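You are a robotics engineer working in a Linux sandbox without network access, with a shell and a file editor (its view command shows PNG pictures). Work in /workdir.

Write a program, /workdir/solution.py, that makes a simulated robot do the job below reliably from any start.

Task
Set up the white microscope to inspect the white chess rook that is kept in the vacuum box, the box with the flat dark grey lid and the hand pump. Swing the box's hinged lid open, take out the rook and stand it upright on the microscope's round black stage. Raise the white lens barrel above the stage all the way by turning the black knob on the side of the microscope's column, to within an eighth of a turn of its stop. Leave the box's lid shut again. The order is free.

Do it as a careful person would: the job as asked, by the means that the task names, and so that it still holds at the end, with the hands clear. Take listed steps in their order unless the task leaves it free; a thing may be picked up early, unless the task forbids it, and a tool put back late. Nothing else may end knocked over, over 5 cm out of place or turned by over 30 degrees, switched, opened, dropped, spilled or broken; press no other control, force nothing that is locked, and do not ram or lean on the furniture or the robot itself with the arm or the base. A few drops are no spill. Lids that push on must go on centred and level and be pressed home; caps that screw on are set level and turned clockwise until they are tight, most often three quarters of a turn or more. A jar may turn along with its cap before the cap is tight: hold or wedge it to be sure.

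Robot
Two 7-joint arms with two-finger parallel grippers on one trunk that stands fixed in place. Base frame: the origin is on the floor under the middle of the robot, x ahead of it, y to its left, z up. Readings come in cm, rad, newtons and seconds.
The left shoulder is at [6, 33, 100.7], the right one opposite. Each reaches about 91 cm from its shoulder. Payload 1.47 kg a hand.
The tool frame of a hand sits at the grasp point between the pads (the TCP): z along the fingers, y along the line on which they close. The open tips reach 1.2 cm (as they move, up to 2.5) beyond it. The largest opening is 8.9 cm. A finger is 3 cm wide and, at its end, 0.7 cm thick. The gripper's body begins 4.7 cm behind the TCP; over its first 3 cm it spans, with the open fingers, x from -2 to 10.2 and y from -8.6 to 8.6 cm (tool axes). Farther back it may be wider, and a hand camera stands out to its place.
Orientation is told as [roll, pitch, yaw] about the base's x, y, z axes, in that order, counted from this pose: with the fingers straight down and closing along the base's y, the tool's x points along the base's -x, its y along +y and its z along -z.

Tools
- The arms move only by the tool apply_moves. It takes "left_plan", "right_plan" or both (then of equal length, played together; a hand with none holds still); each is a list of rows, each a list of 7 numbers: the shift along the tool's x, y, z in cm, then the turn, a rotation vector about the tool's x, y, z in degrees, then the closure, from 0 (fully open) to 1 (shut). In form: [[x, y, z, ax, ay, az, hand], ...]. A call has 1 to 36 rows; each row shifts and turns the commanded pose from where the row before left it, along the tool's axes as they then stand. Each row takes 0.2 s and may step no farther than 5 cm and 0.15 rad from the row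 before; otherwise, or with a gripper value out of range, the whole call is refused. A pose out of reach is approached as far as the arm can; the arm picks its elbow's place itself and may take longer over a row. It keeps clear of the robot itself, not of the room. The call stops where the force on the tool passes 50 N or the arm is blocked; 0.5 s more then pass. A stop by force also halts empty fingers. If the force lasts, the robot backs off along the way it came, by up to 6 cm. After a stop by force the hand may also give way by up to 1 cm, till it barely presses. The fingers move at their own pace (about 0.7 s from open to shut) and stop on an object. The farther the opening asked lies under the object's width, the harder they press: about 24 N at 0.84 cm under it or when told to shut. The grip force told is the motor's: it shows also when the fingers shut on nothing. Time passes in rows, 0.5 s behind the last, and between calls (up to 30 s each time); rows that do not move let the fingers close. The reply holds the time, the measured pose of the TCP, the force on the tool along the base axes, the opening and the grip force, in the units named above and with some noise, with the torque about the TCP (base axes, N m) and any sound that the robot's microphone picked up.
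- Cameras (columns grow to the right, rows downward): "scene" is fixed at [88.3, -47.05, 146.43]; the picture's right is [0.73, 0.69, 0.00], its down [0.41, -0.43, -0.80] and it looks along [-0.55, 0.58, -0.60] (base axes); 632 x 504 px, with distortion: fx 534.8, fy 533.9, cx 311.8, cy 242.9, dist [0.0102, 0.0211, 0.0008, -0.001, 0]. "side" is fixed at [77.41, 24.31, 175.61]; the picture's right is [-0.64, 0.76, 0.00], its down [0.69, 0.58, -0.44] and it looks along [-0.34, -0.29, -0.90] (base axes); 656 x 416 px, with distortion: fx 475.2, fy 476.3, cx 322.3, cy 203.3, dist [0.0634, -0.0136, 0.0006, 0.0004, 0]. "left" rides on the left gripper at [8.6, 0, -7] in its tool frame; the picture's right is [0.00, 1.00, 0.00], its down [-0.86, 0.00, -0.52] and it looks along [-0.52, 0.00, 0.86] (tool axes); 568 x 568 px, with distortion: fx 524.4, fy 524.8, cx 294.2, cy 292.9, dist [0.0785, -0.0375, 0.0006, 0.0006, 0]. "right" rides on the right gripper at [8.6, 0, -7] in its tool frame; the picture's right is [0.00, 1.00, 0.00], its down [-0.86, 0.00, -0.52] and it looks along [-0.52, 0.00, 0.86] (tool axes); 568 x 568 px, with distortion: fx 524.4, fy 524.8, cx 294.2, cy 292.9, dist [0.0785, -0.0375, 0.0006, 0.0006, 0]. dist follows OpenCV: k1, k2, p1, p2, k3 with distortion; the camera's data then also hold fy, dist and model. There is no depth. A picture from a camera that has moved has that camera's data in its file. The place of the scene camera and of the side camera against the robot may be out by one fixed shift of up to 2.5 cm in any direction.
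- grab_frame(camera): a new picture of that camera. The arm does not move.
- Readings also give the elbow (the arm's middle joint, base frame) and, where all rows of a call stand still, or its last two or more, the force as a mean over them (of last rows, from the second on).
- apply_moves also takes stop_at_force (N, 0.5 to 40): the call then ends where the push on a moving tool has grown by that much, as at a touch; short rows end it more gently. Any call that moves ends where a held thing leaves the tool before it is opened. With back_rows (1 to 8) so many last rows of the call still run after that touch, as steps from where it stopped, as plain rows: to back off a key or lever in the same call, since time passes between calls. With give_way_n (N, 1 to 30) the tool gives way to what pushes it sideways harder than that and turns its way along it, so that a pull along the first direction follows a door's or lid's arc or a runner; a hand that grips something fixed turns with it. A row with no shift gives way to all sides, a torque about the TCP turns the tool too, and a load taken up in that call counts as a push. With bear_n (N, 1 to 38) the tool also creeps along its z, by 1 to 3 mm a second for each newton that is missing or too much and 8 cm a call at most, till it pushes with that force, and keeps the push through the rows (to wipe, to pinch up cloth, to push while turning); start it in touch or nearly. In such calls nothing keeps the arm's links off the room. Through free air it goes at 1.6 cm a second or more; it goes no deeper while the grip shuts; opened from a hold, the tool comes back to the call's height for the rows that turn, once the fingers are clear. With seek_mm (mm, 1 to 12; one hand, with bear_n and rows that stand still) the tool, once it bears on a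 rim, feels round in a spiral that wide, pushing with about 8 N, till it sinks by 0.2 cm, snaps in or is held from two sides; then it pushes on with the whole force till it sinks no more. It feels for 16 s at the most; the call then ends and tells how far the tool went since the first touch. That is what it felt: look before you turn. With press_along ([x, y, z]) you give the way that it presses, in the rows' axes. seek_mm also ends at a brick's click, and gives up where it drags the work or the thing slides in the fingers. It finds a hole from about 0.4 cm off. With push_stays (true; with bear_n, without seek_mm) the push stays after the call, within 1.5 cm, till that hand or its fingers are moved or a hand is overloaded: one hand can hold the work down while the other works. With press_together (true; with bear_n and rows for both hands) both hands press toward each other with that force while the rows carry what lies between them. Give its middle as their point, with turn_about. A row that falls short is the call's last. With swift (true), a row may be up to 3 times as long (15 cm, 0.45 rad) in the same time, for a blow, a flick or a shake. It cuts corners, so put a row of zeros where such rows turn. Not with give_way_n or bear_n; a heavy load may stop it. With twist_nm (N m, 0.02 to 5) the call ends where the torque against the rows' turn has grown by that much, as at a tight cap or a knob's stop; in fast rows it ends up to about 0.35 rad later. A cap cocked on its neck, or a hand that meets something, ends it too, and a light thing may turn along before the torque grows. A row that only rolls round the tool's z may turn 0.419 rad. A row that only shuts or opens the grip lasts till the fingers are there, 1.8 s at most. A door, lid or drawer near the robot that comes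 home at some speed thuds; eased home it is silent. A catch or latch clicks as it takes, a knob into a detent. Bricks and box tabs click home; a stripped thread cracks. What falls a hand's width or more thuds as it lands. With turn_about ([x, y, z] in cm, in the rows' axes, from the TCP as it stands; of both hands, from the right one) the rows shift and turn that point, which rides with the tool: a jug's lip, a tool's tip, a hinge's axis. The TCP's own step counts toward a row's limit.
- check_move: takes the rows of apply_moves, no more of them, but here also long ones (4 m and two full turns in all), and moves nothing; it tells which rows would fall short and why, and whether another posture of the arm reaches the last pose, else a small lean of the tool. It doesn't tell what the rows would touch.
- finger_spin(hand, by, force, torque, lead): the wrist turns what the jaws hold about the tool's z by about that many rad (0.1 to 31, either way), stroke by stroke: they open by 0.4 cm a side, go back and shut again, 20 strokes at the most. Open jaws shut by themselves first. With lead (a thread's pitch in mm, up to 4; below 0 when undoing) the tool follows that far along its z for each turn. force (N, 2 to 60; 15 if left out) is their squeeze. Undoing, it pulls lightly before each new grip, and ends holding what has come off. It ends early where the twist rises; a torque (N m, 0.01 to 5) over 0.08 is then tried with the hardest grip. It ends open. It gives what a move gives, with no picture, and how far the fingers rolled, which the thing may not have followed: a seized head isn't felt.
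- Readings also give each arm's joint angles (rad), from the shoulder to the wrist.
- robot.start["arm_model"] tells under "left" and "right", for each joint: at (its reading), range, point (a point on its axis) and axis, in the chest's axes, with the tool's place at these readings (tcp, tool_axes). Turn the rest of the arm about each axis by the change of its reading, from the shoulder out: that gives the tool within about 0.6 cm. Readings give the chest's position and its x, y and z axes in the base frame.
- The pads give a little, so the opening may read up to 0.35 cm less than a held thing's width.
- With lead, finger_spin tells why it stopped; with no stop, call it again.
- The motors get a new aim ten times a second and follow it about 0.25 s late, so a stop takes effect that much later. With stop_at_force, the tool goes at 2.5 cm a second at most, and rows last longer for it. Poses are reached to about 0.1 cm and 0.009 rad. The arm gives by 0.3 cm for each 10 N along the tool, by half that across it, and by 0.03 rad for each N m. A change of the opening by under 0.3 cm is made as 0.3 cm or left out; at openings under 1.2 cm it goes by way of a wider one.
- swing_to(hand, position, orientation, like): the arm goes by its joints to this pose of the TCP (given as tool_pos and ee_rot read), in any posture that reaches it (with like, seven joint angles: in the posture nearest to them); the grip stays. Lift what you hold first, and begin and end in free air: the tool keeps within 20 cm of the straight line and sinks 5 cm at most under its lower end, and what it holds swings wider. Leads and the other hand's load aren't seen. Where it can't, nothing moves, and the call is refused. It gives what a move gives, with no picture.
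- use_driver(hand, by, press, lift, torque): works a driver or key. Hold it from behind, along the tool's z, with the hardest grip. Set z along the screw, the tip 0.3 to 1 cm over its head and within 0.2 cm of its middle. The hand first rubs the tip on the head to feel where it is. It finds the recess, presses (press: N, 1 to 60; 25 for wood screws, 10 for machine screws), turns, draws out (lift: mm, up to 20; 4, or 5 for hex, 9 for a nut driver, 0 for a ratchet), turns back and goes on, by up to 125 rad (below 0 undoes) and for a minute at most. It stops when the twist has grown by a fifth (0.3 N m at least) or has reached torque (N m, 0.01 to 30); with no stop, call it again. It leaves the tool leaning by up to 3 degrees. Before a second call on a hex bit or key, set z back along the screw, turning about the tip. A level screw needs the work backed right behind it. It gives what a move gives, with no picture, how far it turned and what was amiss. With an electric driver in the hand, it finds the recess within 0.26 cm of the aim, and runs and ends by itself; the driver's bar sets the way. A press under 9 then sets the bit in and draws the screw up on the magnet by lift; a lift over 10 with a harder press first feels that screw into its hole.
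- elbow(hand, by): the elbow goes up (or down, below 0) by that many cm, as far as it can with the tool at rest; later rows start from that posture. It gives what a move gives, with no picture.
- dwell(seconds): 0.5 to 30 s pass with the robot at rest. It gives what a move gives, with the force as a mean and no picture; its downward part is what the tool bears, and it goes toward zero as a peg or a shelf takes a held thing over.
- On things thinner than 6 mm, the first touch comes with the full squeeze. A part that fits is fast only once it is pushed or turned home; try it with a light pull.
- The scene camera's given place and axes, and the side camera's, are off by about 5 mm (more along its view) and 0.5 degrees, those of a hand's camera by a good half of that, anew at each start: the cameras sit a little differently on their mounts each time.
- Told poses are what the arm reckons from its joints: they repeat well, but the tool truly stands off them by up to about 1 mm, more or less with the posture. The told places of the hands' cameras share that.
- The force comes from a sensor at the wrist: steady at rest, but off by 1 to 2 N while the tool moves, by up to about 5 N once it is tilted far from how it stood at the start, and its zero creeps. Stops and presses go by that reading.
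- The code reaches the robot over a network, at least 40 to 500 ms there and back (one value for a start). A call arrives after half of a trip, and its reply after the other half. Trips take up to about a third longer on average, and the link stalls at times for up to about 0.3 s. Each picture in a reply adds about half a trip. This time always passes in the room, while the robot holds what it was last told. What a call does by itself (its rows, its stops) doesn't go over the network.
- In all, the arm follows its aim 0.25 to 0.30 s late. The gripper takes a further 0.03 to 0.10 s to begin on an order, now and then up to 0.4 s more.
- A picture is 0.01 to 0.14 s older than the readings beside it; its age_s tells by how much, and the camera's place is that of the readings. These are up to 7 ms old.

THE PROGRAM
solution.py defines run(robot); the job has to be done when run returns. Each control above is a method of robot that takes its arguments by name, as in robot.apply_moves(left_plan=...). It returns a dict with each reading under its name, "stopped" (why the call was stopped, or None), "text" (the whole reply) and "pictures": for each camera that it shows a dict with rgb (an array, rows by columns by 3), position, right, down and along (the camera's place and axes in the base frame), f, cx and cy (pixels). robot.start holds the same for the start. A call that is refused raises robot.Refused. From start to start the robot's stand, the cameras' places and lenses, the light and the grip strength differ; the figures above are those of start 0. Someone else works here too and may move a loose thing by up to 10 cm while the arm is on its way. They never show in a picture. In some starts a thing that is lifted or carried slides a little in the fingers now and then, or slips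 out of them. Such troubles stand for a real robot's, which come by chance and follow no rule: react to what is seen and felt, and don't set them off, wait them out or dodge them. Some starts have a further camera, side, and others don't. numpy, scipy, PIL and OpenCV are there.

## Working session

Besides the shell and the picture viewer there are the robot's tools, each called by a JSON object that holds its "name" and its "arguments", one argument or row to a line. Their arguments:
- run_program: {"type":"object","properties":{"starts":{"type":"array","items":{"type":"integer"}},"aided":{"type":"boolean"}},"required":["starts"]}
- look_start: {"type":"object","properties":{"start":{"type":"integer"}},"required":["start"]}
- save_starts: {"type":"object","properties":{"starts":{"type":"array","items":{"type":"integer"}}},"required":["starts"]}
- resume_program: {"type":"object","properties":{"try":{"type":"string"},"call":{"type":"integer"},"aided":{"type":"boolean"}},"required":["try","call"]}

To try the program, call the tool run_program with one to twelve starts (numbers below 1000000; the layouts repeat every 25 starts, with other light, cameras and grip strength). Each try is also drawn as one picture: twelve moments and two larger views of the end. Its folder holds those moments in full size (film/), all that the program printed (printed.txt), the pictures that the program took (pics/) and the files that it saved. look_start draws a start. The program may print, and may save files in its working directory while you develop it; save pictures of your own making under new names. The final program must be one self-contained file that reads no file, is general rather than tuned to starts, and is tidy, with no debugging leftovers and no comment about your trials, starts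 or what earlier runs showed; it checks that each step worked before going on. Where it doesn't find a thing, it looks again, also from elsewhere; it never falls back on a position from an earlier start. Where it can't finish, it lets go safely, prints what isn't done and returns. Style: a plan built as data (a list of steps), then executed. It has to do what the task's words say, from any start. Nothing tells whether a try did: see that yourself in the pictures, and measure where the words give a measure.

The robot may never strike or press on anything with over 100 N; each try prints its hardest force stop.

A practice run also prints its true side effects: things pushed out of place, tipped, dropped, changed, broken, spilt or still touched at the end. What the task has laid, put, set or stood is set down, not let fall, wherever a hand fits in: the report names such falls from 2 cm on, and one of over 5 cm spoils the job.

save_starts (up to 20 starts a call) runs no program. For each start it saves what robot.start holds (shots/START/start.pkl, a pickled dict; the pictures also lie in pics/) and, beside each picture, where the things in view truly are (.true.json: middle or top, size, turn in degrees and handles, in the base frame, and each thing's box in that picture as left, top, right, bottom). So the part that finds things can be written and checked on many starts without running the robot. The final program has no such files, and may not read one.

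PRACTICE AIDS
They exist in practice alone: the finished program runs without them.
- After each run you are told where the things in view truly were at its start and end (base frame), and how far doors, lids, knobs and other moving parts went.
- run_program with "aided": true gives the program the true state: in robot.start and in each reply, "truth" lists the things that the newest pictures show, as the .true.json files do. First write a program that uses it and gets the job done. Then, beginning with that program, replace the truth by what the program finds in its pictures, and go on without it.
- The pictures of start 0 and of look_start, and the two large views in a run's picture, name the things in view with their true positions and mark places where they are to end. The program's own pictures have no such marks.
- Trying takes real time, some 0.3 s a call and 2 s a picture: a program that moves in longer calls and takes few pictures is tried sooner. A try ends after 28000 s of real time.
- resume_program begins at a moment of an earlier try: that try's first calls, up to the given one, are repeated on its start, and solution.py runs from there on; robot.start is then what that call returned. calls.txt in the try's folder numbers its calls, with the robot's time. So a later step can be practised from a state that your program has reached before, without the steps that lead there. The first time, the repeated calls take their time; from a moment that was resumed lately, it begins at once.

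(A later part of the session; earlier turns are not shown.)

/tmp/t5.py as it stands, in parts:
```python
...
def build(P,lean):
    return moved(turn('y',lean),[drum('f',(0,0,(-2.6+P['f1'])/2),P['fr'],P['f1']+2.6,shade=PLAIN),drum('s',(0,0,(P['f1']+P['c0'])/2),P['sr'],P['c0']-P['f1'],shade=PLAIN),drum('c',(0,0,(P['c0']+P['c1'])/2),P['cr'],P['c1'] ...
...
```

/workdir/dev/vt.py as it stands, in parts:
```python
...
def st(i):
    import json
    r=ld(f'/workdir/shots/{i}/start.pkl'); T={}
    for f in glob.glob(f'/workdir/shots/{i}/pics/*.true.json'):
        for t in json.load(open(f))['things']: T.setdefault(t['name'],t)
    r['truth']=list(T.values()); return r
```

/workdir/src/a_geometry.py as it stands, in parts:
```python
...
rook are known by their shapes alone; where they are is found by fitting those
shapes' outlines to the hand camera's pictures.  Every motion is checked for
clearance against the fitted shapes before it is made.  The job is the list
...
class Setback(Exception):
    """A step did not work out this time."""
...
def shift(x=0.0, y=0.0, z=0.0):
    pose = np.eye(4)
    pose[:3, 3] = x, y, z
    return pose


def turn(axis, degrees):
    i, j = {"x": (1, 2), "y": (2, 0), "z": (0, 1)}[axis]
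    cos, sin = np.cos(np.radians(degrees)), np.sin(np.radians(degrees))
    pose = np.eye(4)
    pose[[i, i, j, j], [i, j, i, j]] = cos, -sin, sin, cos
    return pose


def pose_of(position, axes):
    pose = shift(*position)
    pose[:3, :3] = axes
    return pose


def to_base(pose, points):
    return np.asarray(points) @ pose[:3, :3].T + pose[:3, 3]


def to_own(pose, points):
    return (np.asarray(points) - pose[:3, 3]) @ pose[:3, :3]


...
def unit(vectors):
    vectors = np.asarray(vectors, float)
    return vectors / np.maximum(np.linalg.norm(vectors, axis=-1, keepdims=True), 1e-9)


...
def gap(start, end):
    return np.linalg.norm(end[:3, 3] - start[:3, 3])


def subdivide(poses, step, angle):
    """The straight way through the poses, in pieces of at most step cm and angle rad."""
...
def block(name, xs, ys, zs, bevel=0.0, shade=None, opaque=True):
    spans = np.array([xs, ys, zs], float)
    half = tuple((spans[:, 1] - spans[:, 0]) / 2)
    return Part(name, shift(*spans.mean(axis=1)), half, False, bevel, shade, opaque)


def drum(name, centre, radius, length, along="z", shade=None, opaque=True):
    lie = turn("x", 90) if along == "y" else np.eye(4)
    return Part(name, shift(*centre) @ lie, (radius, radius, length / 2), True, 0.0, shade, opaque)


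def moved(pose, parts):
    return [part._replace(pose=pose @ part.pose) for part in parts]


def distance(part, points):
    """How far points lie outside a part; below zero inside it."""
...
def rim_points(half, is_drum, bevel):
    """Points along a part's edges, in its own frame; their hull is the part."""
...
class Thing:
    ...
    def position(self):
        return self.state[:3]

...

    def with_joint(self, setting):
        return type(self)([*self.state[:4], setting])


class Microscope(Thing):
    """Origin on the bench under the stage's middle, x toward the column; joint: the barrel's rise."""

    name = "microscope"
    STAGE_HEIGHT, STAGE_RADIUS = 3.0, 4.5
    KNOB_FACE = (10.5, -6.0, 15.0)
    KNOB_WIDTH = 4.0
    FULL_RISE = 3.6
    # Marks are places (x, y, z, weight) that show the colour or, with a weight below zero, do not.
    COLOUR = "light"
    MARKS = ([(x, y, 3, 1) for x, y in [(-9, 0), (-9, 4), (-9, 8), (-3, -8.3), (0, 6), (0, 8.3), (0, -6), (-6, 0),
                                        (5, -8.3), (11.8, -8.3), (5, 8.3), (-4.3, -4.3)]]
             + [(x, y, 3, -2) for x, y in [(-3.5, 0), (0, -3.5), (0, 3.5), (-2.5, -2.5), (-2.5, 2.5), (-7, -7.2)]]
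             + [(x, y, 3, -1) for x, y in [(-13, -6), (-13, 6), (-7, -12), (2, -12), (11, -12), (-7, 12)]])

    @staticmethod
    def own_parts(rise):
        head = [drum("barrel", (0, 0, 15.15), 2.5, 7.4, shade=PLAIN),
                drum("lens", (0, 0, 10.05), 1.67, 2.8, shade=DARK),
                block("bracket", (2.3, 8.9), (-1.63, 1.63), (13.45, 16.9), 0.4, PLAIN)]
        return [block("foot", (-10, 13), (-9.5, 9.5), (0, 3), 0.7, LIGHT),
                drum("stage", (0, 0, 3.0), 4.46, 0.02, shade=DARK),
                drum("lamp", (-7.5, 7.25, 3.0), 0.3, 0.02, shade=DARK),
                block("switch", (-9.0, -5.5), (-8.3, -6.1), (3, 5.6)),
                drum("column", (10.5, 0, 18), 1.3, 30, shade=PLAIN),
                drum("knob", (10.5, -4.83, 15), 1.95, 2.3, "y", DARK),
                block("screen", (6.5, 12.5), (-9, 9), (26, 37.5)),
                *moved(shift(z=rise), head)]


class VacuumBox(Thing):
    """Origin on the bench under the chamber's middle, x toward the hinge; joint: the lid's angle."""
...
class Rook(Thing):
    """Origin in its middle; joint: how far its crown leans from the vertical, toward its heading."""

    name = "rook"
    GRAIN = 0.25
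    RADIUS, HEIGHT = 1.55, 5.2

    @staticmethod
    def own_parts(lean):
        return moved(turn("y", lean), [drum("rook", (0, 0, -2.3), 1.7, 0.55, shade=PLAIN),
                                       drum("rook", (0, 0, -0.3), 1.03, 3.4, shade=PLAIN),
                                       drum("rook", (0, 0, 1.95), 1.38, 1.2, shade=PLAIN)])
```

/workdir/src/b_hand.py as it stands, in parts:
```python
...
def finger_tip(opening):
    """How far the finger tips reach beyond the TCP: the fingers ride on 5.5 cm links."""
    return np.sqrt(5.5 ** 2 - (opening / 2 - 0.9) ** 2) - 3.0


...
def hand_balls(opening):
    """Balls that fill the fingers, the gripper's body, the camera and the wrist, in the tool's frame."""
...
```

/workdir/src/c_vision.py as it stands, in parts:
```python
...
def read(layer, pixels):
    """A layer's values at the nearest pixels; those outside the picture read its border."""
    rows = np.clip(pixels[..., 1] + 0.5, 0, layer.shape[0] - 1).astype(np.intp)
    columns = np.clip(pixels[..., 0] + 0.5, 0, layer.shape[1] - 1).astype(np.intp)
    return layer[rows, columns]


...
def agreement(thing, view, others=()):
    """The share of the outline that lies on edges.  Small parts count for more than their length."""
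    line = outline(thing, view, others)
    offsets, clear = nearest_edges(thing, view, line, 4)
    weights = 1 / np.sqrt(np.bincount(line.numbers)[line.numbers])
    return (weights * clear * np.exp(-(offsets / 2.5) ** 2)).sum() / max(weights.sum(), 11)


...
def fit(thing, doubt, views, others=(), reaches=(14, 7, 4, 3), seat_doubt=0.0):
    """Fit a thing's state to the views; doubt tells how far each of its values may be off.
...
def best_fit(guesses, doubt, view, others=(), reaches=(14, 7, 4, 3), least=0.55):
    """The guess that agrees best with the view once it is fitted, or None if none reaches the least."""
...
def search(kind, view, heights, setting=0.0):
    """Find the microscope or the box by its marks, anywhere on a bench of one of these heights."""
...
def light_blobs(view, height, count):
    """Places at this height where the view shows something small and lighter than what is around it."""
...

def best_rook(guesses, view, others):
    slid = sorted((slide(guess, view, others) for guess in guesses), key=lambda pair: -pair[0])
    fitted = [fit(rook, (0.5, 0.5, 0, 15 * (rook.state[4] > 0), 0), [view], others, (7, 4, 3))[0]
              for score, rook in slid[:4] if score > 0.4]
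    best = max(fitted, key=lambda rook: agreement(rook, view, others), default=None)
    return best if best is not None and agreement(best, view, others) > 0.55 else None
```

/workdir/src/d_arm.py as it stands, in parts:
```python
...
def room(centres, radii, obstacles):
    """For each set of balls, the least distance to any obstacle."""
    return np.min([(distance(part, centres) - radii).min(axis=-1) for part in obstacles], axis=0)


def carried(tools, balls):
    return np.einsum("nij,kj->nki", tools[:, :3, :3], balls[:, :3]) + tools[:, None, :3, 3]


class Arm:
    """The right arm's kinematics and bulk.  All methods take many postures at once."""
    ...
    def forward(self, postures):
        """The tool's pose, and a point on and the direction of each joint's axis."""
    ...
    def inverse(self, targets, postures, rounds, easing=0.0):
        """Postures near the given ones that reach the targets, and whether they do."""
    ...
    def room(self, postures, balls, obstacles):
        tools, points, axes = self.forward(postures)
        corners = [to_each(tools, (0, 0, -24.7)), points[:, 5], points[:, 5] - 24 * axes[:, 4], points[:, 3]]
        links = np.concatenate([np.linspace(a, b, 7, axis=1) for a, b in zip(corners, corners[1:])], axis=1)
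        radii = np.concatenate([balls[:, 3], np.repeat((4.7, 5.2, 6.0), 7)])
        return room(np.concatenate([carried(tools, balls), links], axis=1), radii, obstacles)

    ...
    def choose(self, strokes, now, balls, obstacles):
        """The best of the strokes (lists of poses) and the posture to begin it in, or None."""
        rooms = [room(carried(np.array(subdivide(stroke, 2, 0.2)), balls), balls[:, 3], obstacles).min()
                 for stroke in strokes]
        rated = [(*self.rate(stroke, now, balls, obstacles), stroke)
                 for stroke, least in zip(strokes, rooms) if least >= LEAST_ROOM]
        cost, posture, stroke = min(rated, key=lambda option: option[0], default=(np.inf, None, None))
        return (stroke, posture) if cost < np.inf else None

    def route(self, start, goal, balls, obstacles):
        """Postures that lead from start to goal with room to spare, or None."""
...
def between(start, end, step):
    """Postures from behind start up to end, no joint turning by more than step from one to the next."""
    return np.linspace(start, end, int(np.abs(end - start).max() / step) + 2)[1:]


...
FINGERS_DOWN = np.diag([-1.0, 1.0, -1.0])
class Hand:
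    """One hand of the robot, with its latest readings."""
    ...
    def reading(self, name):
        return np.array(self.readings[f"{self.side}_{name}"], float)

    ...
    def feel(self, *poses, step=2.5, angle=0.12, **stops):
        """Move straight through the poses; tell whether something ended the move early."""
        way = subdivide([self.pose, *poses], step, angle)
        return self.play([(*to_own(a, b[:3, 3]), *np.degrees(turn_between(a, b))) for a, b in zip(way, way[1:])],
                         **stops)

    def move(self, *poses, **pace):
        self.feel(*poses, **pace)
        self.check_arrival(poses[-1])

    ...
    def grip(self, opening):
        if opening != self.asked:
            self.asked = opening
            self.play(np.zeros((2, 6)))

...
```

```bash
cd /workdir; python - <<'E'
s=open('src/c_vision.py').read()
a=s.index('def best_rook')
s=s[:a]+'''def best_rook(guesses, view, others):
    """The guess at the rook that fits the view best, or None if none is convincing."""
    best, least = None, 1.25
    for score, rook in sorted((slide(guess, view, others) for guess in guesses), key=lambda pair: -pair[0])[:5]:
        rook, _ = fit(rook, (0.5, 0.5, 0, 0 if rook.stands else 15, 0), [view], others, (7, 4, 3))
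        score += agreement(rook, view, others)
        if score > least:
            best, least = rook, score
    return best
'''
open('src/c_vision.py','w').write(s)
s=open('src/a_geometry.py').read()
s=s.replace('''    RADIUS, HEIGHT = 1.55, 5.2
''','''    RADIUS, HEIGHT = 1.55, 5.2

    @property
    def stands(self):
        return self.state[4] == 0

    @property
    def pose(self):
        """Its own frame, with z toward the crown."""
        return self.frame @ turn("y", self.state[4])
''')
s=s.replace('''def to_base(pose, points):''','''def pointing(position, z, x):
    """The pose at a position with this z axis, and its x axis as near to this x as can be."""
    z = unit(z)
    y = unit(np.cross(z, x))
    return pose_of(position, np.stack([np.cross(y, z), y, z], axis=1))


def to_base(pose, points):''')
s=s.replace('''    def with_joint(self, setting):''','''    def at(self, x, y, z):
        return to_base(self.frame, (x, y, z))

    def with_joint(self, setting):''')
s=s.replace('''    KNOB_FACE = (10.5, -6.0, 15.0)
    KNOB_WIDTH = 4.0
    FULL_RISE = 3.6
''','''    KNOB_FACE, KNOB_WIDTH = (10.5, -6.0, 15.0), 3.9
    FULL_RISE = 3.6
''')
open('src/a_geometry.py','w').write(s)
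s=open('src/d_arm.py').read()
s=s.replace('''        """The best of the strokes (lists of poses) and the posture to begin it in, or None."""''','''        """Those strokes (lists of poses) that can be made, best first, each with the posture to begin in."""''')
s=s.replace('''        cost, posture, stroke = min(rated, key=lambda option: option[0], default=(np.inf, None, None))
        return (stroke, posture) if cost < np.inf else None
''','''        rated.sort(key=lambda option: option[0])
        return [(stroke, posture) for cost, posture, stroke in rated if cost < np.inf]
''')
open('src/d_arm.py','w').write(s)
E
cat > src/e_job.py <<'E'


# ---------------------------------------------------------------- where the hand goes

PARKING = (30, 42, 125)
LOOKOUTS = [(x, y, 126) for x in (30, 42) for y in (-18, 0, 18)]
BENCH_HEIGHTS = np.arange(62, 87, 3)
KNOB_OPENING, KNOB_STROKE = 5.6, 110
LID_GAP, LID_SHUT, LID_OPEN = 3.5, -1.2, 99
FLANK_TILT = 78
BENCH_SPOTS = [(0, -15), (-3, -15), (3, -16), (-3, -19), (0, -13), (-6, -14)]  # in the microscope's frame


def aim(eye, target, up):
    """The tool's pose that has the camera at eye look at target, with the picture's top toward up."""
    along = np.subtract(target, eye)
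    return pointing(eye, along, np.cross(along, up)) @ np.linalg.inv(HAND_CAMERA)


def looks_from_above(eye, target):
    return [[aim(eye, target, turn("z", heading)[:3, 0])] for heading in range(0, 360, 30)]


def knob_pose(microscope):
    return microscope.frame @ pointing(microscope.KNOB_FACE, (0, 1, 0), (0, 0, 1))


def lid_pose(box, angle):
    """The fingers, a little apart, above and below the tab of a lid that stands at this angle."""
    pitch = np.interp(angle, (0, 100), (38, 60))
    along, _, across = turn("y", pitch)[:3, :3].T
    to_hinge = turn("y", angle)[:3, 0]
    lower_tip = (box.HINGE - box.TAB_REACH * to_hinge
                 + np.interp(angle, (8, 25), (1.8, 3.7)) * (along if angle < pitch else to_hinge))
    return box.frame @ pointing(lower_tip + across * LID_GAP / 2 - along * finger_tip(LID_GAP), along, (0, 1, 0))


def grasps(rook, tilts, spins=(0,)):
    """Strokes (entry, grasp, lifted) that take the rook across its width, all round its axis.

    The tilt counts from straight onto the crown; the camera is on the crown's side unless spun round.
    """
    poses = []
    for tilt, spin in itertools.product(tilts, spins):
        depth = np.interp(abs(tilt), (0, FLANK_TILT), (1.8, 0.6)) if rook.stands else 1.6
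        poses.append(shift(z=0.6) @ turn("y", 180 - tilt) @ turn("z", 180 + spin) @ shift(z=-depth))
    return strokes_round(rook, poses)


def end_grasps(rook):
    return strokes_round(rook, [pointing((-1.6, 0, 0), (1, 0, 0), (0, side, 0)) for side in (-1, 1)])


def strokes_round(rook, poses):
    poses = [rook.pose @ turn("z", roll) @ pose for pose in poses for roll in range(0, 360, 15)]
    return [[shift(z=4) @ pose @ shift(z=-5), pose, shift(z=11 if pose[2, 2] < -0.5 else 4.5) @ pose] for pose in poses]


def set_downs(place, attitude, hold):
    """Strokes (entry, hover, down, withdrawn) that bring the held rook's middle to a place."""
    poses = [shift(*place) @ turn("z", heading) @ attitude @ np.linalg.inv(hold) for heading in range(0, 360, 10)]
    return [[shift(z=2) @ pose @ shift(z=-8), shift(z=2) @ pose, pose, pose @ shift(z=-8)] for pose in poses]


# ---------------------------------------------------------------- the job

Hold = namedtuple("Hold", "rook_in_tool attitude width opening by_flank")


class Job:
    """What is known of the bench, and the actions that the plan's steps name."""

    def __init__(self, robot):
        self.robot, self.arm = robot, Arm(robot.start)
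        self.hand, self.other_hand = Hand(robot, "right"), Hand(robot, "left")
        self.microscope = self.box = self.rook = self.hold = None
        self.rook_last_at = None
        self.rook_flank_free = self.camera_checked = self.looked_over = False

    # -- the room

    def fixtures(self):
        return self.microscope.parts() + self.box.parts()

    def surroundings(self):
        """The bench, the rest of the robot, and the unexamined ground beside and behind the two things."""
        corners = np.vstack([to_base(part.pose, rim_points(part.half, part.drum, part.bevel))
                             for part in self.fixtures() if part.name in ("foot", "plate")])
        (front, right, _), (back, left, _) = corners.min(axis=0), corners.max(axis=0)
        bench = self.microscope.position[2]
        clutter = (bench, bench + 30)
        return [block("bench", (-50, 200), (-200, 200), (0, bench)),
                block("clutter", (back + 4, 200), (-200, 200), clutter),
                block("clutter", (front, 200), (-200, right - 4), clutter),
                block("clutter", (front, 200), (left + 12, 200), clutter),
                drum("mast", (0, 0, 120), 6, 120), drum("left arm", (6, 35, 120), 14, 120),
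                drum("left hand", np.add(PARKING, (0, 0, 25)), 12, 56)]

    def obstacles(self, spare=()):
        parts = self.fixtures() + self.surroundings()
        if self.rook:
            parts += moved(self.rook.pose, [drum("rook", (0, 0, 0), Rook.RADIUS, Rook.HEIGHT)])
        return [part for part in parts if part.name not in spare]

    def balls(self, opening):
        balls = hand_balls(round(opening, 1))
        if self.hold:
            centres = to_base(self.hold.rook_in_tool, [(0, 0, -1), (0, 0, 0), (0, 0, 1)])
            balls = np.vstack([balls, np.column_stack([centres, np.full(3, 1.3)])])
        return balls

    def support(self, point):
        """The height of whatever would carry the rook at this place."""
        under = [part.pose[2, 3] + part.half[2] for part in self.fixtures() if part.name in ("foot", "plate")
                 and distance(part, (*point[:2], part.pose[2, 3])) < 0]
        return max(under, default=self.microscope.position[2])

    # -- getting about

    def options(self, strokes, opening, spare=()):
        return self.arm.choose(strokes, self.hand.posture, self.balls(opening), self.obstacles(spare))

    def go_to(self, options, opening):
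        """Travel to the beginning of the best stroke that can be reached, and return that stroke."""
        narrow = self.hold.width if self.hold else min(opening, self.hand.opening)
        for stroke, posture in options[:4]:
            stations = self.arm.route(self.hand.posture, posture, self.balls(narrow), self.obstacles())
            if stations:
                break
        else:
            raise Setback("there is no clear way for the arm")
        if not self.hold and opening < self.hand.opening:
            self.hand.grip(opening)
        postures = np.vstack([between(start, end, 0.8) for start, end in zip(stations, stations[1:])])
        for pose, posture in zip([*self.arm.forward(postures)[0][:-1], stroke[0]], postures):
            if np.abs(posture - self.hand.posture).max() > 0.02 or pose is stroke[0]:
                self.hand.swing(pose, posture)
                self.check_hold()
        if not self.hold:
            self.hand.grip(opening)
        return stroke

    def look(self, looks):
        self.go_to(self.options(looks, FULL_OPENING), FULL_OPENING)
        return self.hand.view()

    # -- finding the microscope and the box

    def survey(self):
        hands = self.other_hand, self.hand
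        if self.microscope is None and self.box is None and self.hand.readings is self.robot.start:
            for hand in hands:
                self.spot_things(hand.view(self.robot.start["pictures"][hand.side]))
        self.other_hand.move(pose_of(PARKING, FINGERS_DOWN), step=4)
        for lookout in LOOKOUTS:
            if self.microscope and self.box:
                break
            self.hand.move(pose_of(lookout, FINGERS_DOWN), step=4)
            self.spot_things(self.hand.view())
        if not (self.microscope and self.box):
            raise Setback(f"the {'vacuum box' if self.microscope else 'microscope'} is not to be seen")

    def spot_things(self, view):
        self.microscope = self.microscope or search(Microscope, view, BENCH_HEIGHTS)
        self.box = self.box or search(VacuumBox, view, BENCH_HEIGHTS)

    def follow(self, thing, view, doubt, settings=()):
        """The thing as this view shows it: about where it was, or else wherever it has been put."""
        others = [part for other in (self.microscope, self.box) if other is not thing for part in other.parts()]
        guesses = [thing, *map(thing.with_joint, settings)]
        found = best_fit(guesses, doubt, view, others) or search(type(thing), view, thing.state[2:3], thing.state[4])
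        if found is None:
            raise Setback(f"the {thing.name} is not to be made out")
        return found

    def microscope_looks(self, number):
        eye, target, up = [((-20, -14, 39), (2, 0, 7), (-1, 0.3, 0)), ((-4, -20, 37), (2, 0, 7), (0, 1, 0)),
                           ((2, -26, 29), (4, 0, 10), (0, 0, 1))][number]
        return [[self.microscope.frame @ turn("z", swerve) @ aim(eye, target, up)] for swerve in (0, -12, 12)]

    def check_camera(self):
        """Look at the microscope from three sides, and learn from that how the camera sits on the hand."""
        views = []
        for number in range(3):
            views.append(self.look(self.microscope_looks(number)))
            self.microscope = self.follow(self.microscope, views[-1], (2, 2, 1, 5, 0.5), (1.2, 2.4, 3.6))
        microscope, seat = fit(self.microscope, (1, 1, 1, 2, 0.5), views, reaches=(14, 10, 7, 4, 3), seat_doubt=0.3)
        if min(agreement(microscope, view) for view in views) < 0.65:
            raise Setback("the three views of the microscope do not agree")
        self.microscope, self.hand.camera_seat = microscope, self.hand.camera_seat @ seat
        self.box.state[2] = microscope.position[2]
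        self.camera_checked = True

    def look_at_microscope(self):
        view = self.look(self.microscope_looks(2))
        self.microscope = self.follow(self.microscope, view, (2, 2, 0, 5, 1), (3.6, 2.4, 1.2, 0))
        return view

    def look_at_box(self):
        view = self.look(looks_from_above(self.box.at(-19, -1, 46), self.box.at(-1, -3, 6)))
        self.box = self.follow(self.box, view, (2, 2, 0, 5, 3), (0, LID_OPEN))
        return view

    def confirm(self, thing, doubt):
        """Look once more from just before the touch; the thing must still be where it was."""
        found = self.follow(thing, self.hand.view(), doubt)
        if np.abs((found.state - thing.state)[[0, 1, 3]] / (1.5, 1.5, 4)).max() > 1:
            raise Setback(f"the {thing.name} has moved")
        return found

    # -- the barrel

    def raise_barrel(self):
        hand = self.hand
        self.look_at_microscope()
        knob = knob_pose(self.microscope)
        stroke = [knob @ shift(z=-5), knob, knob @ turn("z", KNOB_STROKE)]
        self.go_to(self.options([stroke], KNOB_OPENING), KNOB_OPENING)
        self.microscope = self.confirm(self.microscope, (0.5, 0.5, 0, 1, 0.3))
        knob = knob_pose(self.microscope)
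        try:
            hand.move(knob @ shift(z=-3))
            hand.move(knob, step=1, stop_at_force=8)
            for _ in range(5):
                hand.grip(0)
                if abs(hand.opening - Microscope.KNOB_WIDTH) > 0.5:
                    raise Setback("the knob is not between the fingers")
                at_stop = hand.feel(knob @ turn("z", KNOB_STROKE), angle=0.07, twist_nm=0.25)
                hand.grip(KNOB_OPENING)
                hand.move(knob)
                if at_stop:
                    break
        finally:
            hand.grip(KNOB_OPENING)
            hand.feel(hand.pose @ shift(z=-5))
        self.microscope = self.microscope.with_joint(Microscope.FULL_RISE)
        self.look_at_microscope()

    # -- the lid

    def swing_lid(self, goal):
        hand = self.hand
        self.look_at_box()
        if abs(self.box.state[4] - goal) < 3:
            return
        start = LID_SHUT if self.box.state[4] < 3 else min(self.box.state[4], LID_OPEN + 1)
        angles = LID_SHUT + np.linspace(*np.sqrt([start - LID_SHUT, goal - LID_SHUT]), 35) ** 2  # slowest near shut

        def stroke():
            arc = [lid_pose(self.box, angle) for angle in angles]
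            return [arc[0] @ shift(z=-6.5), *arc, arc[-1] @ shift(z=-6.5)]

        self.go_to(self.options([stroke()], LID_GAP, spare=("lid", "tab", "wall")), LID_GAP)
        self.box = self.confirm(self.box, (0.5, 0.5, 0, 1, 1))
        entry, *arc, _ = stroke()
        try:
            hand.move(entry)
            hand.move(arc[0], step=1.5, stop_at_force=8)
            if hand.feel(*arc[1:]):
                reached = np.argmin([gap(hand.pose, pose) for pose in arc])
                hand.feel(*arc[reached::-1])
                raise Setback("the lid met resistance")
            self.box = self.box.with_joint(max(goal, 0))
        finally:
            hand.feel(hand.pose @ shift(z=-6.5))
        self.look_at_box()

    def open_lid(self):
        self.swing_lid(LID_OPEN)

    def shut_lid(self):
        self.swing_lid(LID_SHUT)

    # -- finding the rook

    def rook_in(self, view, places):
        """The rook, standing or lying, near one of the places or where the view shows a light blob."""
        eye, places = view.pose[:3, 3], list(places)
        for blob in light_blobs(view, self.microscope.position[2] + 3, 10):
            place = eye + (blob - eye) * (self.support(blob) + 2.3 - eye[2]) / (blob[2] - eye[2])
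            if all(distance(part, place) > 0 for part in self.surroundings()):
                places.append(place)
        attitudes = [(Rook.HEIGHT / 2, 0, 0)] + [(Rook.RADIUS, heading, 90) for heading in range(0, 360, 24)]
        return best_rook([Rook([*place[:2], self.support(place) + height, heading, lean])
                          for place in places for height, heading, lean in attitudes], view, self.fixtures())

    def note_rook(self, rook):
        self.rook = rook
        self.rook_flank_free = bool(rook and self.options(grasps(rook, [FLANK_TILT]), 5.5))
        if rook:
            self.rook_last_at = rook.position

    def find_rook(self):
        box, microscope = self.box, self.microscope
        looks = [looks_from_above(box.at(-13, 0, 42), box.at(0, 0, 4)),
                 looks_from_above(microscope.at(-6, -22, 42), microscope.at(3, -20, 2)),
                 self.microscope_looks(2), self.microscope_looks(0),
                 looks_from_above(box.at(-24, 0, 42), box.at(-16, 0, 2)),
                 looks_from_above(microscope.at(4, -26, 46), microscope.at(18, -20, 2))]
        known = [] if self.rook_last_at is None else [self.rook_last_at]
        for place in known:
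            looks.insert(0, looks_from_above((*place[:2] - (9, 3), box.position[2] + 38), place))
        for look in looks:
            if self.options(look, FULL_OPENING):
                self.note_rook(self.rook_in(self.look(look), known))
                if self.rook:
                    return
        raise Setback("the rook is not to be seen")

    def rook_stayed(self):
        """Look at the rook again from where the hand is; raise a Setback unless it is as it was."""
        before, seen = self.rook, self.rook_in(self.hand.view(), [self.rook.position])
        if seen is None or gap(seen.pose, before.pose) > 1.2 or seen.pose[:3, 2] @ before.pose[:3, 2] < 0.9:
            self.note_rook(seen)
            raise Setback("the rook is not where it was")
        self.rook = seen

    # -- handling the rook

    def take_rook(self, kinds, by_flank):
        hand = self.hand
        for strokes, width, opening in kinds:
            options = self.options(strokes, opening)
            if options:
                break
        else:
            raise Setback("there is no room for the fingers at the rook")
        planned = self.rook
        stroke = self.go_to(options, opening)
        self.rook_stayed()
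        turned = 0 if planned.stands else self.rook.state[3] - planned.state[3]
        nudge = shift(*self.rook.position) @ turn("z", turned) @ shift(*-planned.position)
        entry, grasp, lifted = (nudge @ pose for pose in stroke)
        try:
            hand.move(entry)
            hand.move(grasp, step=1, stop_at_force=8)
            hand.grip(0)
            if abs(hand.opening - width) > 0.4:
                raise Setback("the rook is not between the fingers")
        except Setback:
            hand.grip(opening)
            hand.feel(entry)
            self.note_rook(None)
            raise
        rook, self.rook = self.rook.pose, None
        self.hold = Hold(np.linalg.inv(grasp) @ rook, pose_of((0, 0, 0), rook[:3, :3]), width, opening, by_flank)
        hand.move(lifted, step=1.5)
        self.check_hold()

    def take_from_above(self):
        rook, across = self.rook, 2 * Rook.RADIUS
        tiers = [[0], [-15, 15], [-30, 30]] if rook.stands else [[60, 45], [90, 105, 120]]
        kinds = [(grasps(rook, tilts, (0,) if rook.stands else (0, 180)), across, opening)
                 for tilts in tiers for opening in (5.5, 4.3)]
        self.take_rook(kinds + [(end_grasps(rook), Rook.HEIGHT, 7.0)] * (not rook.stands), by_flank=False)

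    def take_by_flank(self):
        self.take_rook([(grasps(self.rook, [FLANK_TILT]), 2 * Rook.RADIUS, 5.5)], by_flank=True)

    def check_hold(self):
        if self.hold and abs(self.hand.opening - self.hold.width) > 0.5:
            raise Setback("the rook has left the fingers")

    def set_rook_down(self, options):
        hand, hold = self.hand, self.hold
        entry, hover, down, _ = self.go_to(options, hold.opening)
        hand.move(hover, step=1.5)
        self.check_hold()
        for _ in range(3):
            height = hand.pose[2, 3]
            hand.feel(shift(z=-1) @ down, step=0.3, stop_at_force=3)
            self.check_hold()
            if hand.pose[2, 3] < down[2, 3] + 0.3 or hand.pose[2, 3] > height - 0.15:
                break
        place = to_base(hand.pose, hold.rook_in_tool[:3, 3])
        hand.grip(hold.opening)
        self.hold, self.rook_last_at = None, place
        hand.move(hand.pose @ shift(z=-8), step=1.5)
        self.note_rook(self.rook_in(hand.view(), [place]))

    def set_on_bench(self):
        hold = self.hold
        lying = [] if hold.attitude[2, 2] > 0.5 else [(hold.attitude, Rook.RADIUS)]
        for attitude, height in [(np.eye(4), Rook.HEIGHT / 2), *lying]:
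            for x, y in BENCH_SPOTS:
                options = self.options(set_downs(self.microscope.at(x, y, height), attitude, hold.rook_in_tool),
                                       hold.opening)
                if options:
                    return self.set_rook_down(options)
        raise Setback("there is no free spot on the bench")

    def set_on_stage(self):
        place = self.microscope.at(0, 0, Microscope.STAGE_HEIGHT + Rook.HEIGHT / 2)
        self.set_rook_down(self.options(set_downs(place, np.eye(4), self.hold.rook_in_tool), self.hold.opening))

    def look_over(self):
        view = self.look_at_microscope()
        self.note_rook(self.rook_in(view, [self.rook_last_at] if self.rook else []))
        self.looked_over = True

    def recover(self):
        """After a setback: if the rook is gone from the fingers, note where, and lift the hand away."""
        if self.hold:
            self.hand.play(np.zeros((3, 6)))
            if abs(self.hand.opening - self.hold.width) > 0.5:
                self.rook_last_at = to_base(self.hand.pose, self.hold.rook_in_tool[:3, 3])
                self.rook_last_at[2] = self.support(self.rook_last_at) + Rook.RADIUS
                self.hold = None

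    # -- what holds so far

    def barrel_is_up(self):
        return self.microscope.state[4] > Microscope.FULL_RISE - 0.25

    def lid_is_open(self):
        return self.box.state[4] > 85

    def lid_is_shut(self):
        return self.box.state[4] < 1.5

    def rook_is_out(self):
        return bool(self.hold or self.rook) and (self.hold is not None or distance(self.box.parts()[0], self.rook.position) > 2.8)

    def rook_is_on_stage(self):
        return bool(self.rook and self.rook.stands and np.hypot(*(self.rook.position - self.microscope.position)[:2])
                    < Microscope.STAGE_RADIUS - Rook.RADIUS - 0.7)


# ---------------------------------------------------------------- the plan

Step = namedtuple("Step", "goal action done tries needed")

PLAN = [
    Step("find the microscope and the box", Job.survey, lambda job: job.microscope and job.box, 2, True),
    Step("check the hand camera", Job.check_camera, lambda job: job.camera_checked, 3, True),
    Step("raise the barrel", Job.raise_barrel, Job.barrel_is_up, 4, False),
    Step("open the lid", Job.open_lid, lambda job: job.lid_is_open() or job.rook_last_at is not None, 4, False),
    Step("find the rook", Job.find_rook, lambda job: job.rook or job.hold, 10, False),
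    Step("take the rook from above", Job.take_from_above,
         lambda job: job.hold or job.rook_flank_free or job.rook_is_on_stage(), 10, False),
    Step("set the rook on the bench", Job.set_on_bench, lambda job: not job.hold or job.hold.by_flank, 8, False),
    Step("take the rook by its flank", Job.take_by_flank, lambda job: job.hold or job.rook_is_on_stage(), 10, False),
    Step("stand the rook on the stage", Job.set_on_stage, Job.rook_is_on_stage, 8, False),
    Step("shut the lid", Job.shut_lid, Job.lid_is_shut, 4, False),
    Step("look the result over", Job.look_over, lambda job: job.looked_over, 4, False),
]


def run(robot):
    job, tries = Job(robot), {step: step.tries for step in PLAN}
    while step := next((step for step in PLAN if not step.done(job)), None):
        if tries[step] == 0:
            print("Not done:", step.goal)
            return
        tries[step] -= 1
        job.looked_over = False
        try:
            step.action(job)
        except (Setback, robot.Refused) as setback:
            print(f"Could not {step.goal}: {setback}.")
            job.recover()
    print("Done.")
E
cat > dev/devlog.py <<'E'


# ======== development wrapper (never part of the final file) ========
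import pickle, time
np.set_printoptions(suppress=True, precision=2, linewidth=220)
_T={}; _n=[0]; _J=[None]
def _tru(truth):
    T={t['name']:t for t in truth or []}; _T.update(T); out={}
    if 'microscope stage' in T:
        s=T['microscope stage']; rise=3.6-_T['microscope head']['now'] if 'microscope head' in _T else 0
        out['mic']=np.array([*s['top'][:2],74,s['yaw']+90,rise])
    if 'vacuum box lid' in T:
        l=T['vacuum box lid']; yaw=np.degrees(np.arctan2(-l['axis'][0],l['axis'][1])); a=l['now']
        h=to_base(turn('z',yaw)@shift(12,0,10.4)@turn('y',a),[-25.6,0,.4])
        out['box']=np.array([*(np.array(l['handles'][0])-h)[:2],74,yaw,a])
    if 'resin rook' in T:
        t=T['resin rook']; out['rook']=np.array([*t['centre'],t['yaw'],t['tilt']])
    return out
_last={}
_view=Hand.view
def view(self,picture=None):
    r={'truth':self.robot.start.get('truth')}
    if picture is None:
        r=self.robot.grab_frame(camera=self.side); picture=r['pictures'][self.side]
    _last.update(_tru(r.get('truth'))); _n[0]+=1; j=_J[0]
    pickle.dump(dict(self.readings,pictures={self.side:picture},truth=r.get('truth'),seat=self.camera_seat,known={k:getattr(j,k).state for k in('microscope','box','rook') if getattr(j,k)},hold=j.hold and j.hold.rook_in_tool),open('v%02d.pkl'%_n[0],'wb'))
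    return _view(self,picture)
Hand.view=view
_follow=Job.follow
def follow(self,thing,view,doubt,settings=()):
    f=_follow(self,thing,view,doubt,settings); k='mic' if isinstance(f,Microscope) else 'box'
    print('   v%02d'%_n[0],k,'agree %.2f'%agreement(f,view),('err %s'%(f.state-_last[k])) if k in _last else f.state); return f
Job.follow=follow
_rook_in=Job.rook_in
def rook_in(self,view,places):
    f=_rook_in(self,view,places)
    print('   v%02d'%_n[0],'rook',f and '%s score %.2f %.2f'%(f.state,slide(f,view,self.fixtures())[0],agreement(f,view,self.fixtures())),'true',_last.get('rook','')); return f
Job.rook_in=rook_in
def _note(self,what):
    r=self.readings; j=_J[0]; _last.update(_tru(r.get('truth')))
    rm=j.arm.room(j.hand.posture[None],j.balls(j.hand.opening)[-12:],j.obstacles())[0] if j.microscope and j.box else 9
    ex=[l for l in r['text'].split('\n') if 'sound' in l or 'heard' in l]
    line='%s t%.0f p%s w%.2f F%s q%s armroom %.1f %s %s'%(what,r['time_s'],self.pose[:3,3],self.opening,self.reading('ft_force'),self.posture,rm,(r['stopped'] or '')[:90],ex or '')
    if j.hold and r.get('truth') and any(t['name']=='resin rook' for t in r['truth']): line+=' inhand %s tilt %s'%(to_own(self.pose,_last['rook'][:3])-j.hold.rook_in_tool[:3,3],_last['rook'][4])
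    open('moves.txt','a').write(line+'\n')
    if ex or rm<.5 or (r['stopped'] and 'grown' not in r['stopped'] and 'grew' not in r['stopped']): print('     ',line)
_play=Hand.play
def play(self,steps,**stops):
    s=_play(self,steps,**stops); _note(self,'play%d %s'%(len(steps),stops or '')); return s
Hand.play=play
_swing=Hand.swing
def swing(self,pose,posture):
    try: _swing(self,pose,posture)
    finally: _note(self,'swing dq%.2f'%np.abs(self.posture-posture).max())
Hand.swing=swing
def _wrap(step):
    def action(job):
        _J[0]=job; t=time.process_time(); print('>>',step.goal,'t%.0f'%job.hand.readings['time_s']); open('moves.txt','a').write('>> '+step.goal+'\n')
        try: step.action(job)
        finally: open('moves.txt','a').write('cpu %.1f\n'%(time.process_time()-t))
    return step._replace(action=action)
PLAN=[_wrap(s) for s in PLAN]
E
cat > dev/build.sh <<'E'
#!/bin/bash
# build.sh [extra files...]
cd /workdir; cat src/[a-z]_*.py "$@" > solution.py; python -m py_compile solution.py && wc -l solution.py
E
chmod +x dev/build.sh; dev/build.sh dev/devlog.py
```

```text
1212 solution.py
```

{"name": "run_program", "arguments": {
  "starts": [0],
  "aided": true
}}

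```text
start 0: the program ran to its end; ended at 26 s after 18 calls; force stops 0; side effects: none; picture: runs/008_start0/film.png
truly, at the start (base frame, cm): vacuum box lid middle [63.8, -17.5, 84.7], turned to -0.0 degrees (shut 0.0, open 100.0); microscope stage top [52.5, 30.0, 77.0], turned -90.0 degrees; microscope focus knob middle [63.0, 25.3, 89.0], turned to 300.0 degrees (shut 0.0, open 300.0); microscope head middle [54.2, 30.0, 88.6], slid to 3.6 (shut 0.0, open 3.7)
truly, at the end (base frame, cm): vacuum box lid middle [63.8, -17.5, 84.7], turned to -0.0 degrees (shut 0.0, open 100.0); microscope stage top [52.5, 30.0, 77.0], turned -90.0 degrees; microscope focus knob middle [63.0, 25.3, 89.0], turned to 300.0 degrees (shut 0.0, open 300.0); microscope head middle [54.2, 30.0, 88.6], slid to 3.6 (shut 0.0, open 3.7); microscope middle [54.0, 30.0, 92.7], turned -90.0 degrees; microscope power switch middle [44.9, 22.8, 78.3], turned to -24.0 degrees (shut -24.0, open 24.0); microscope cord middle [70.4, 20.8, 74.9]; microscope plug middle [80.0, 22.0, 75.3], turned -90.0 degrees; insert press power switch middle [88.4, 2.2, 79.5], turned to -24.0 degrees (shut -24.0, open 24.0); white test lead middle [70.1, 37.4, 74.3]; insert press handle middle [95.3, 9.0, 95.7], slid to -0.0 (shut 0.0, open 6.2); green test lead middle [77.1, 37.4, 74.3]; vacuum box middle [64.0, -21.0, 80.5], turned -90.0 degrees; insert press middle [96.0, 9.0, 88.5], turned -90.0 degrees; white lead first plug middle [72.2, 49.8, 74.6], turned 0.0 degrees
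truly, parts that move: vacuum box lid turns from 0 (shut) to 100 (open) degrees: -0 at the start, -0 to -0 on the way, -0 at the end; microscope focus knob turns from 0 (shut) to 300 (open) degrees: 300 at the start, 300 to 300 on the way, 300 at the end; microscope head slides from 0 (shut) to 37 (open) mm: 36 at the start, 36 to 36 on the way, 36 at the end; microscope power switch turns from -24 (shut) to 24 (open) degrees: -24 at the start, -24 to -24 on the way, -24 at the end; insert press power switch turns from -24 (shut) to 24 (open) degrees: -24 at the start, -24 to -24 on the way, -24 at the end; insert press handle slides from 0 (shut) to 62 (open) mm: -0 at the start, -0 to -0 on the way, -0 at the end; white lead first plug latch tab turns from 0 (shut) to 7 (open) degrees: -0 at the start, -0 to -0 on the way, -0 at the end
>> find the microscope and the box t0
>> check the hand camera t0
   v03 mic agree 0.95 err [-0.04  0.35  0.34 -0.14 -0.06]
   v04 mic agree 0.94 err [ 0.3   0.06  0.27 -0.   -0.  ]
   v05 mic agree 0.94 err [0.26 0.08 0.14 0.04 0.06]
>> raise the barrel t18
   v06 mic agree 0.96 err [-0.07 -0.06  0.06  0.05  0.  ]
Could not raise the barrel: there is no clear way for the arm.
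>> raise the barrel t20
   v07 mic agree 0.96 err [-0.07 -0.06  0.06  0.05 -0.  ]
Could not raise the barrel: there is no clear way for the arm.
>> raise the barrel t22
   v08 mic agree 0.96 err [-0.07 -0.06  0.06  0.06 -0.01]
Could not raise the barrel: there is no clear way for the arm.
>> raise the barrel t24
   v09 mic agree 0.96 err [-0.07 -0.06  0.06  0.05 -0.01]
Could not raise the barrel: there is no clear way for the arm.
Not done: raise the barrel
```

```bash
cd /workdir; cat > dev/pt.py <<'E'
import sys,glob,os,pickle,time
for f in sorted(glob.glob('/workdir/src/[a-z]_*.py')): exec(compile(open(f).read(),f,'exec'))
np.set_printoptions(suppress=True,precision=2,linewidth=200)
class R0:
    def __init__(s,i=0): s.start=pickle.load(open(f'/workdir/shots/{i}/start.pkl','rb'))
def mkjob(dx=0,dy=0,lid=0,rise=0):
    j=Job(R0()); j.microscope=Microscope([52.5+dx,30+dy,74,0,rise]); j.box=VacuumBox([64+dx,-17.5+dy,74,0,lid]); return j
def why(j,stroke,opening,spare=()):
    balls=j.balls(opening); obs=j.obstacles(spare); P=np.array(subdivide(stroke,2,.2)); C=carried(P,balls)
    r=sorted((float((distance(p,C)-balls[:,3]).min()),p.name,balls[np.unravel_index((distance(p,C)-balls[:,3]).argmin(),C.shape[:2])[1]].round(1).tolist()) for p in obs); print(' hand',[(round(a,2),b,c) for a,b,c in r[:3]])
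    seeds=[(0.6, 0.6, 0, 1.5, twist, 1.0, roll) for twist in (-1.8, 0, 1.8) for roll in (-2, 0, 2)]
    q,able=j.arm.inverse(stroke[0],np.array(seeds,float),30,easing=.3); way=[q]; a0=able.copy()
    for pose in subdivide(stroke,3,.2)[1:]:
        q,re=j.arm.inverse(pose,q,3); able&=re; way.append(q)
    for t,a,b in zip(np.stack(way,1),a0,able):
        r=sorted((round(float(j.arm.room(t,balls[-1:],[p]).min()),1),p.name) for p in obs)[:2]
        print('  ',t[0],t[-1],a,b,r,'wrist',j.arm.forward(t[:1])[1][0,5])
E
cat > /tmp/t9.py <<'E'
exec(open('/workdir/dev/pt.py').read())
j=mkjob(); knob=knob_pose(j.microscope)
why(j,[knob @ shift(z=-5), knob, knob @ turn("z", KNOB_STROKE)],5.6)
E
python /tmp/t9.py; cat runs/008_start0/moves.txt | cut -c1-170 | head -20
```

```text
 hand [(-0.7, 'lid', [0.0, 0.0, -25.0, 4.5]), (0.1, 'wall', [0.0, 0.0, -25.0, 4.5]), (0.68, 'knob', [0.7, -3.5, -0.4, 1.0])]
   [ 1.22  1.77 -1.51  1.37 -2.97  1.73 -1.67] [ 1.19  1.75 -1.51  1.18 -2.97  1.58  0.23] True False [(-0.9, 'lid'), (-0.1, 'wall')] wrist [55.44 -5.68 89.75]
   [ 0.09  1.15  0.68  1.27  1.42  0.86 -2.39] [ 0.25  1.22  0.62  1.09  1.46  0.84 -0.42] True True [(-0.8, 'lid'), (-0.0, 'wall')] wrist [57.85 -5.7  94.61]
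   [ 0.3   1.54  0.55  0.56 -1.95 -1.05  1.03] [ 0.46  1.53  0.26  0.56 -1.58 -1.05  2.66] False False [(-2.1, 'lid'), (-1.3, 'wall')] wrist [63.57 -6.18 88.35]
   [ 0.42  1.03  0.11  1.27  1.84  1.16 -2.38] [ 0.45  1.14  0.21  1.09  1.78  1.04 -0.41] True True [(-0.9, 'lid'), (-0.1, 'wall')] wrist [57.74 -5.68 94.48]
   [ 0.21  1.08  0.45  1.27  1.6   0.99 -2.4 ] [ 0.32  1.18  0.46  1.08  1.59  0.92 -0.42] True True [(-0.9, 'lid'), (-0.1, 'wall')] wrist [57.88 -5.69 94.63]
   [ 0.43  1.74  0.17  0.12 -1.61 -1.11  1.24] [ 0.51  1.73  0.21  0.12 -1.63 -1.03  2.96] False False [(-3.6, 'lid'), (-2.9, 'wall')] wrist [63.21 -6.52 88.23]
   [ 0.45  1.02  0.06  1.28  1.87  1.19 -2.37] [ 0.47  1.13  0.17  1.09  1.81  1.05 -0.4 ] True True [(-0.9, 'lid'), (-0.1, 'wall')] wrist [57.71 -5.68 94.45]
   [ 0.45  1.02  0.05  1.28  1.88  1.19 -2.37] [ 0.47  1.13  0.17  1.09  1.81  1.06 -0.4 ] True True [(-0.9, 'lid'), (-0.1, 'wall')] wrist [57.71 -5.68 94.45]
   [0.26 1.06 0.38 1.27 1.66 1.03 2.97] [0.32 1.18 0.48 1.09 1.58 0.91 2.97] False False [(-0.9, 'lid'), (-0.1, 'wall')] wrist [57.82 -5.68 94.6 ]
>> find the microscope and the box
play8  t6 p[ 30.    41.99 125.03] w8.87 F[ 0.1 -0.6  0.2] q[ 0.95 -0.77 -0.53  1.64 -0.43  2.15 -2.84] armroom 22.1  
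cpu 3.9
>> check the hand camera
swing dq0.09 t9 p[ 39.4    6.07 114.42] w8.87 F[ 0.3 -0.2 -0.2] q[ 1.1  -0.09 -0.26  1.72  0.07  1.24 -2.15] armroom 16.1  
swing dq0.02 t10 p[ 38.65  20.38 106.53] w8.87 F[0.2 0.4 0. ] q[ 0.93  0.12  0.05  1.83  0.26  0.67 -1.85] armroom 10.0  
swing dq0.01 t13 p[ 43.05  17.22 102.26] w8.87 F[ 0.7 -0.2  0.2] q[ 0.75  0.17  0.06  1.9   0.91  0.7  -2.04] armroom 14.3  
swing dq0.02 t15 p[ 50.52  12.97 100.77] w8.87 F[ 0.6 -0.2  0.6] q[ 0.57  0.23  0.06  1.97  1.57  0.74 -2.25] armroom 13.5  
swing dq0.01 t17 p[55.14 13.5  97.45] w8.87 F[ 0.9 -0.6  0.3] q[ 0.46  0.49  0.05  1.76  1.61  1.03 -2.29] armroom 11.2  
swing dq0.02 t18 p[59.31 11.28 94.14] w8.87 F[ 0.9 -0.3  1.1] q[ 0.32  0.76  0.07  1.54  1.63  1.31 -2.31] armroom 4.9  
cpu 1.5
>> raise the barrel
swing dq0.02 t20 p[58.9  11.11 93.88] w8.87 F[ 1.2 -0.4  1.1] q[ 0.32  0.75  0.07  1.57  1.63  1.31 -2.32] armroom 4.5  
cpu 0.3
>> raise the barrel
swing dq0.02 t22 p[58.91 11.1  93.87] w8.87 F[ 1.1 -0.2  1. ] q[ 0.32  0.75  0.07  1.57  1.63  1.31 -2.32] armroom 4.5  
cpu 0.3
>> raise the barrel
swing dq0.02 t24 p[58.91 11.1  93.88] w8.87 F[ 0.9 -0.6  1.1] q[ 0.32  0.75  0.07  1.57  1.63  1.31 -2.32] armroom 4.5  
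cpu 0.3
```

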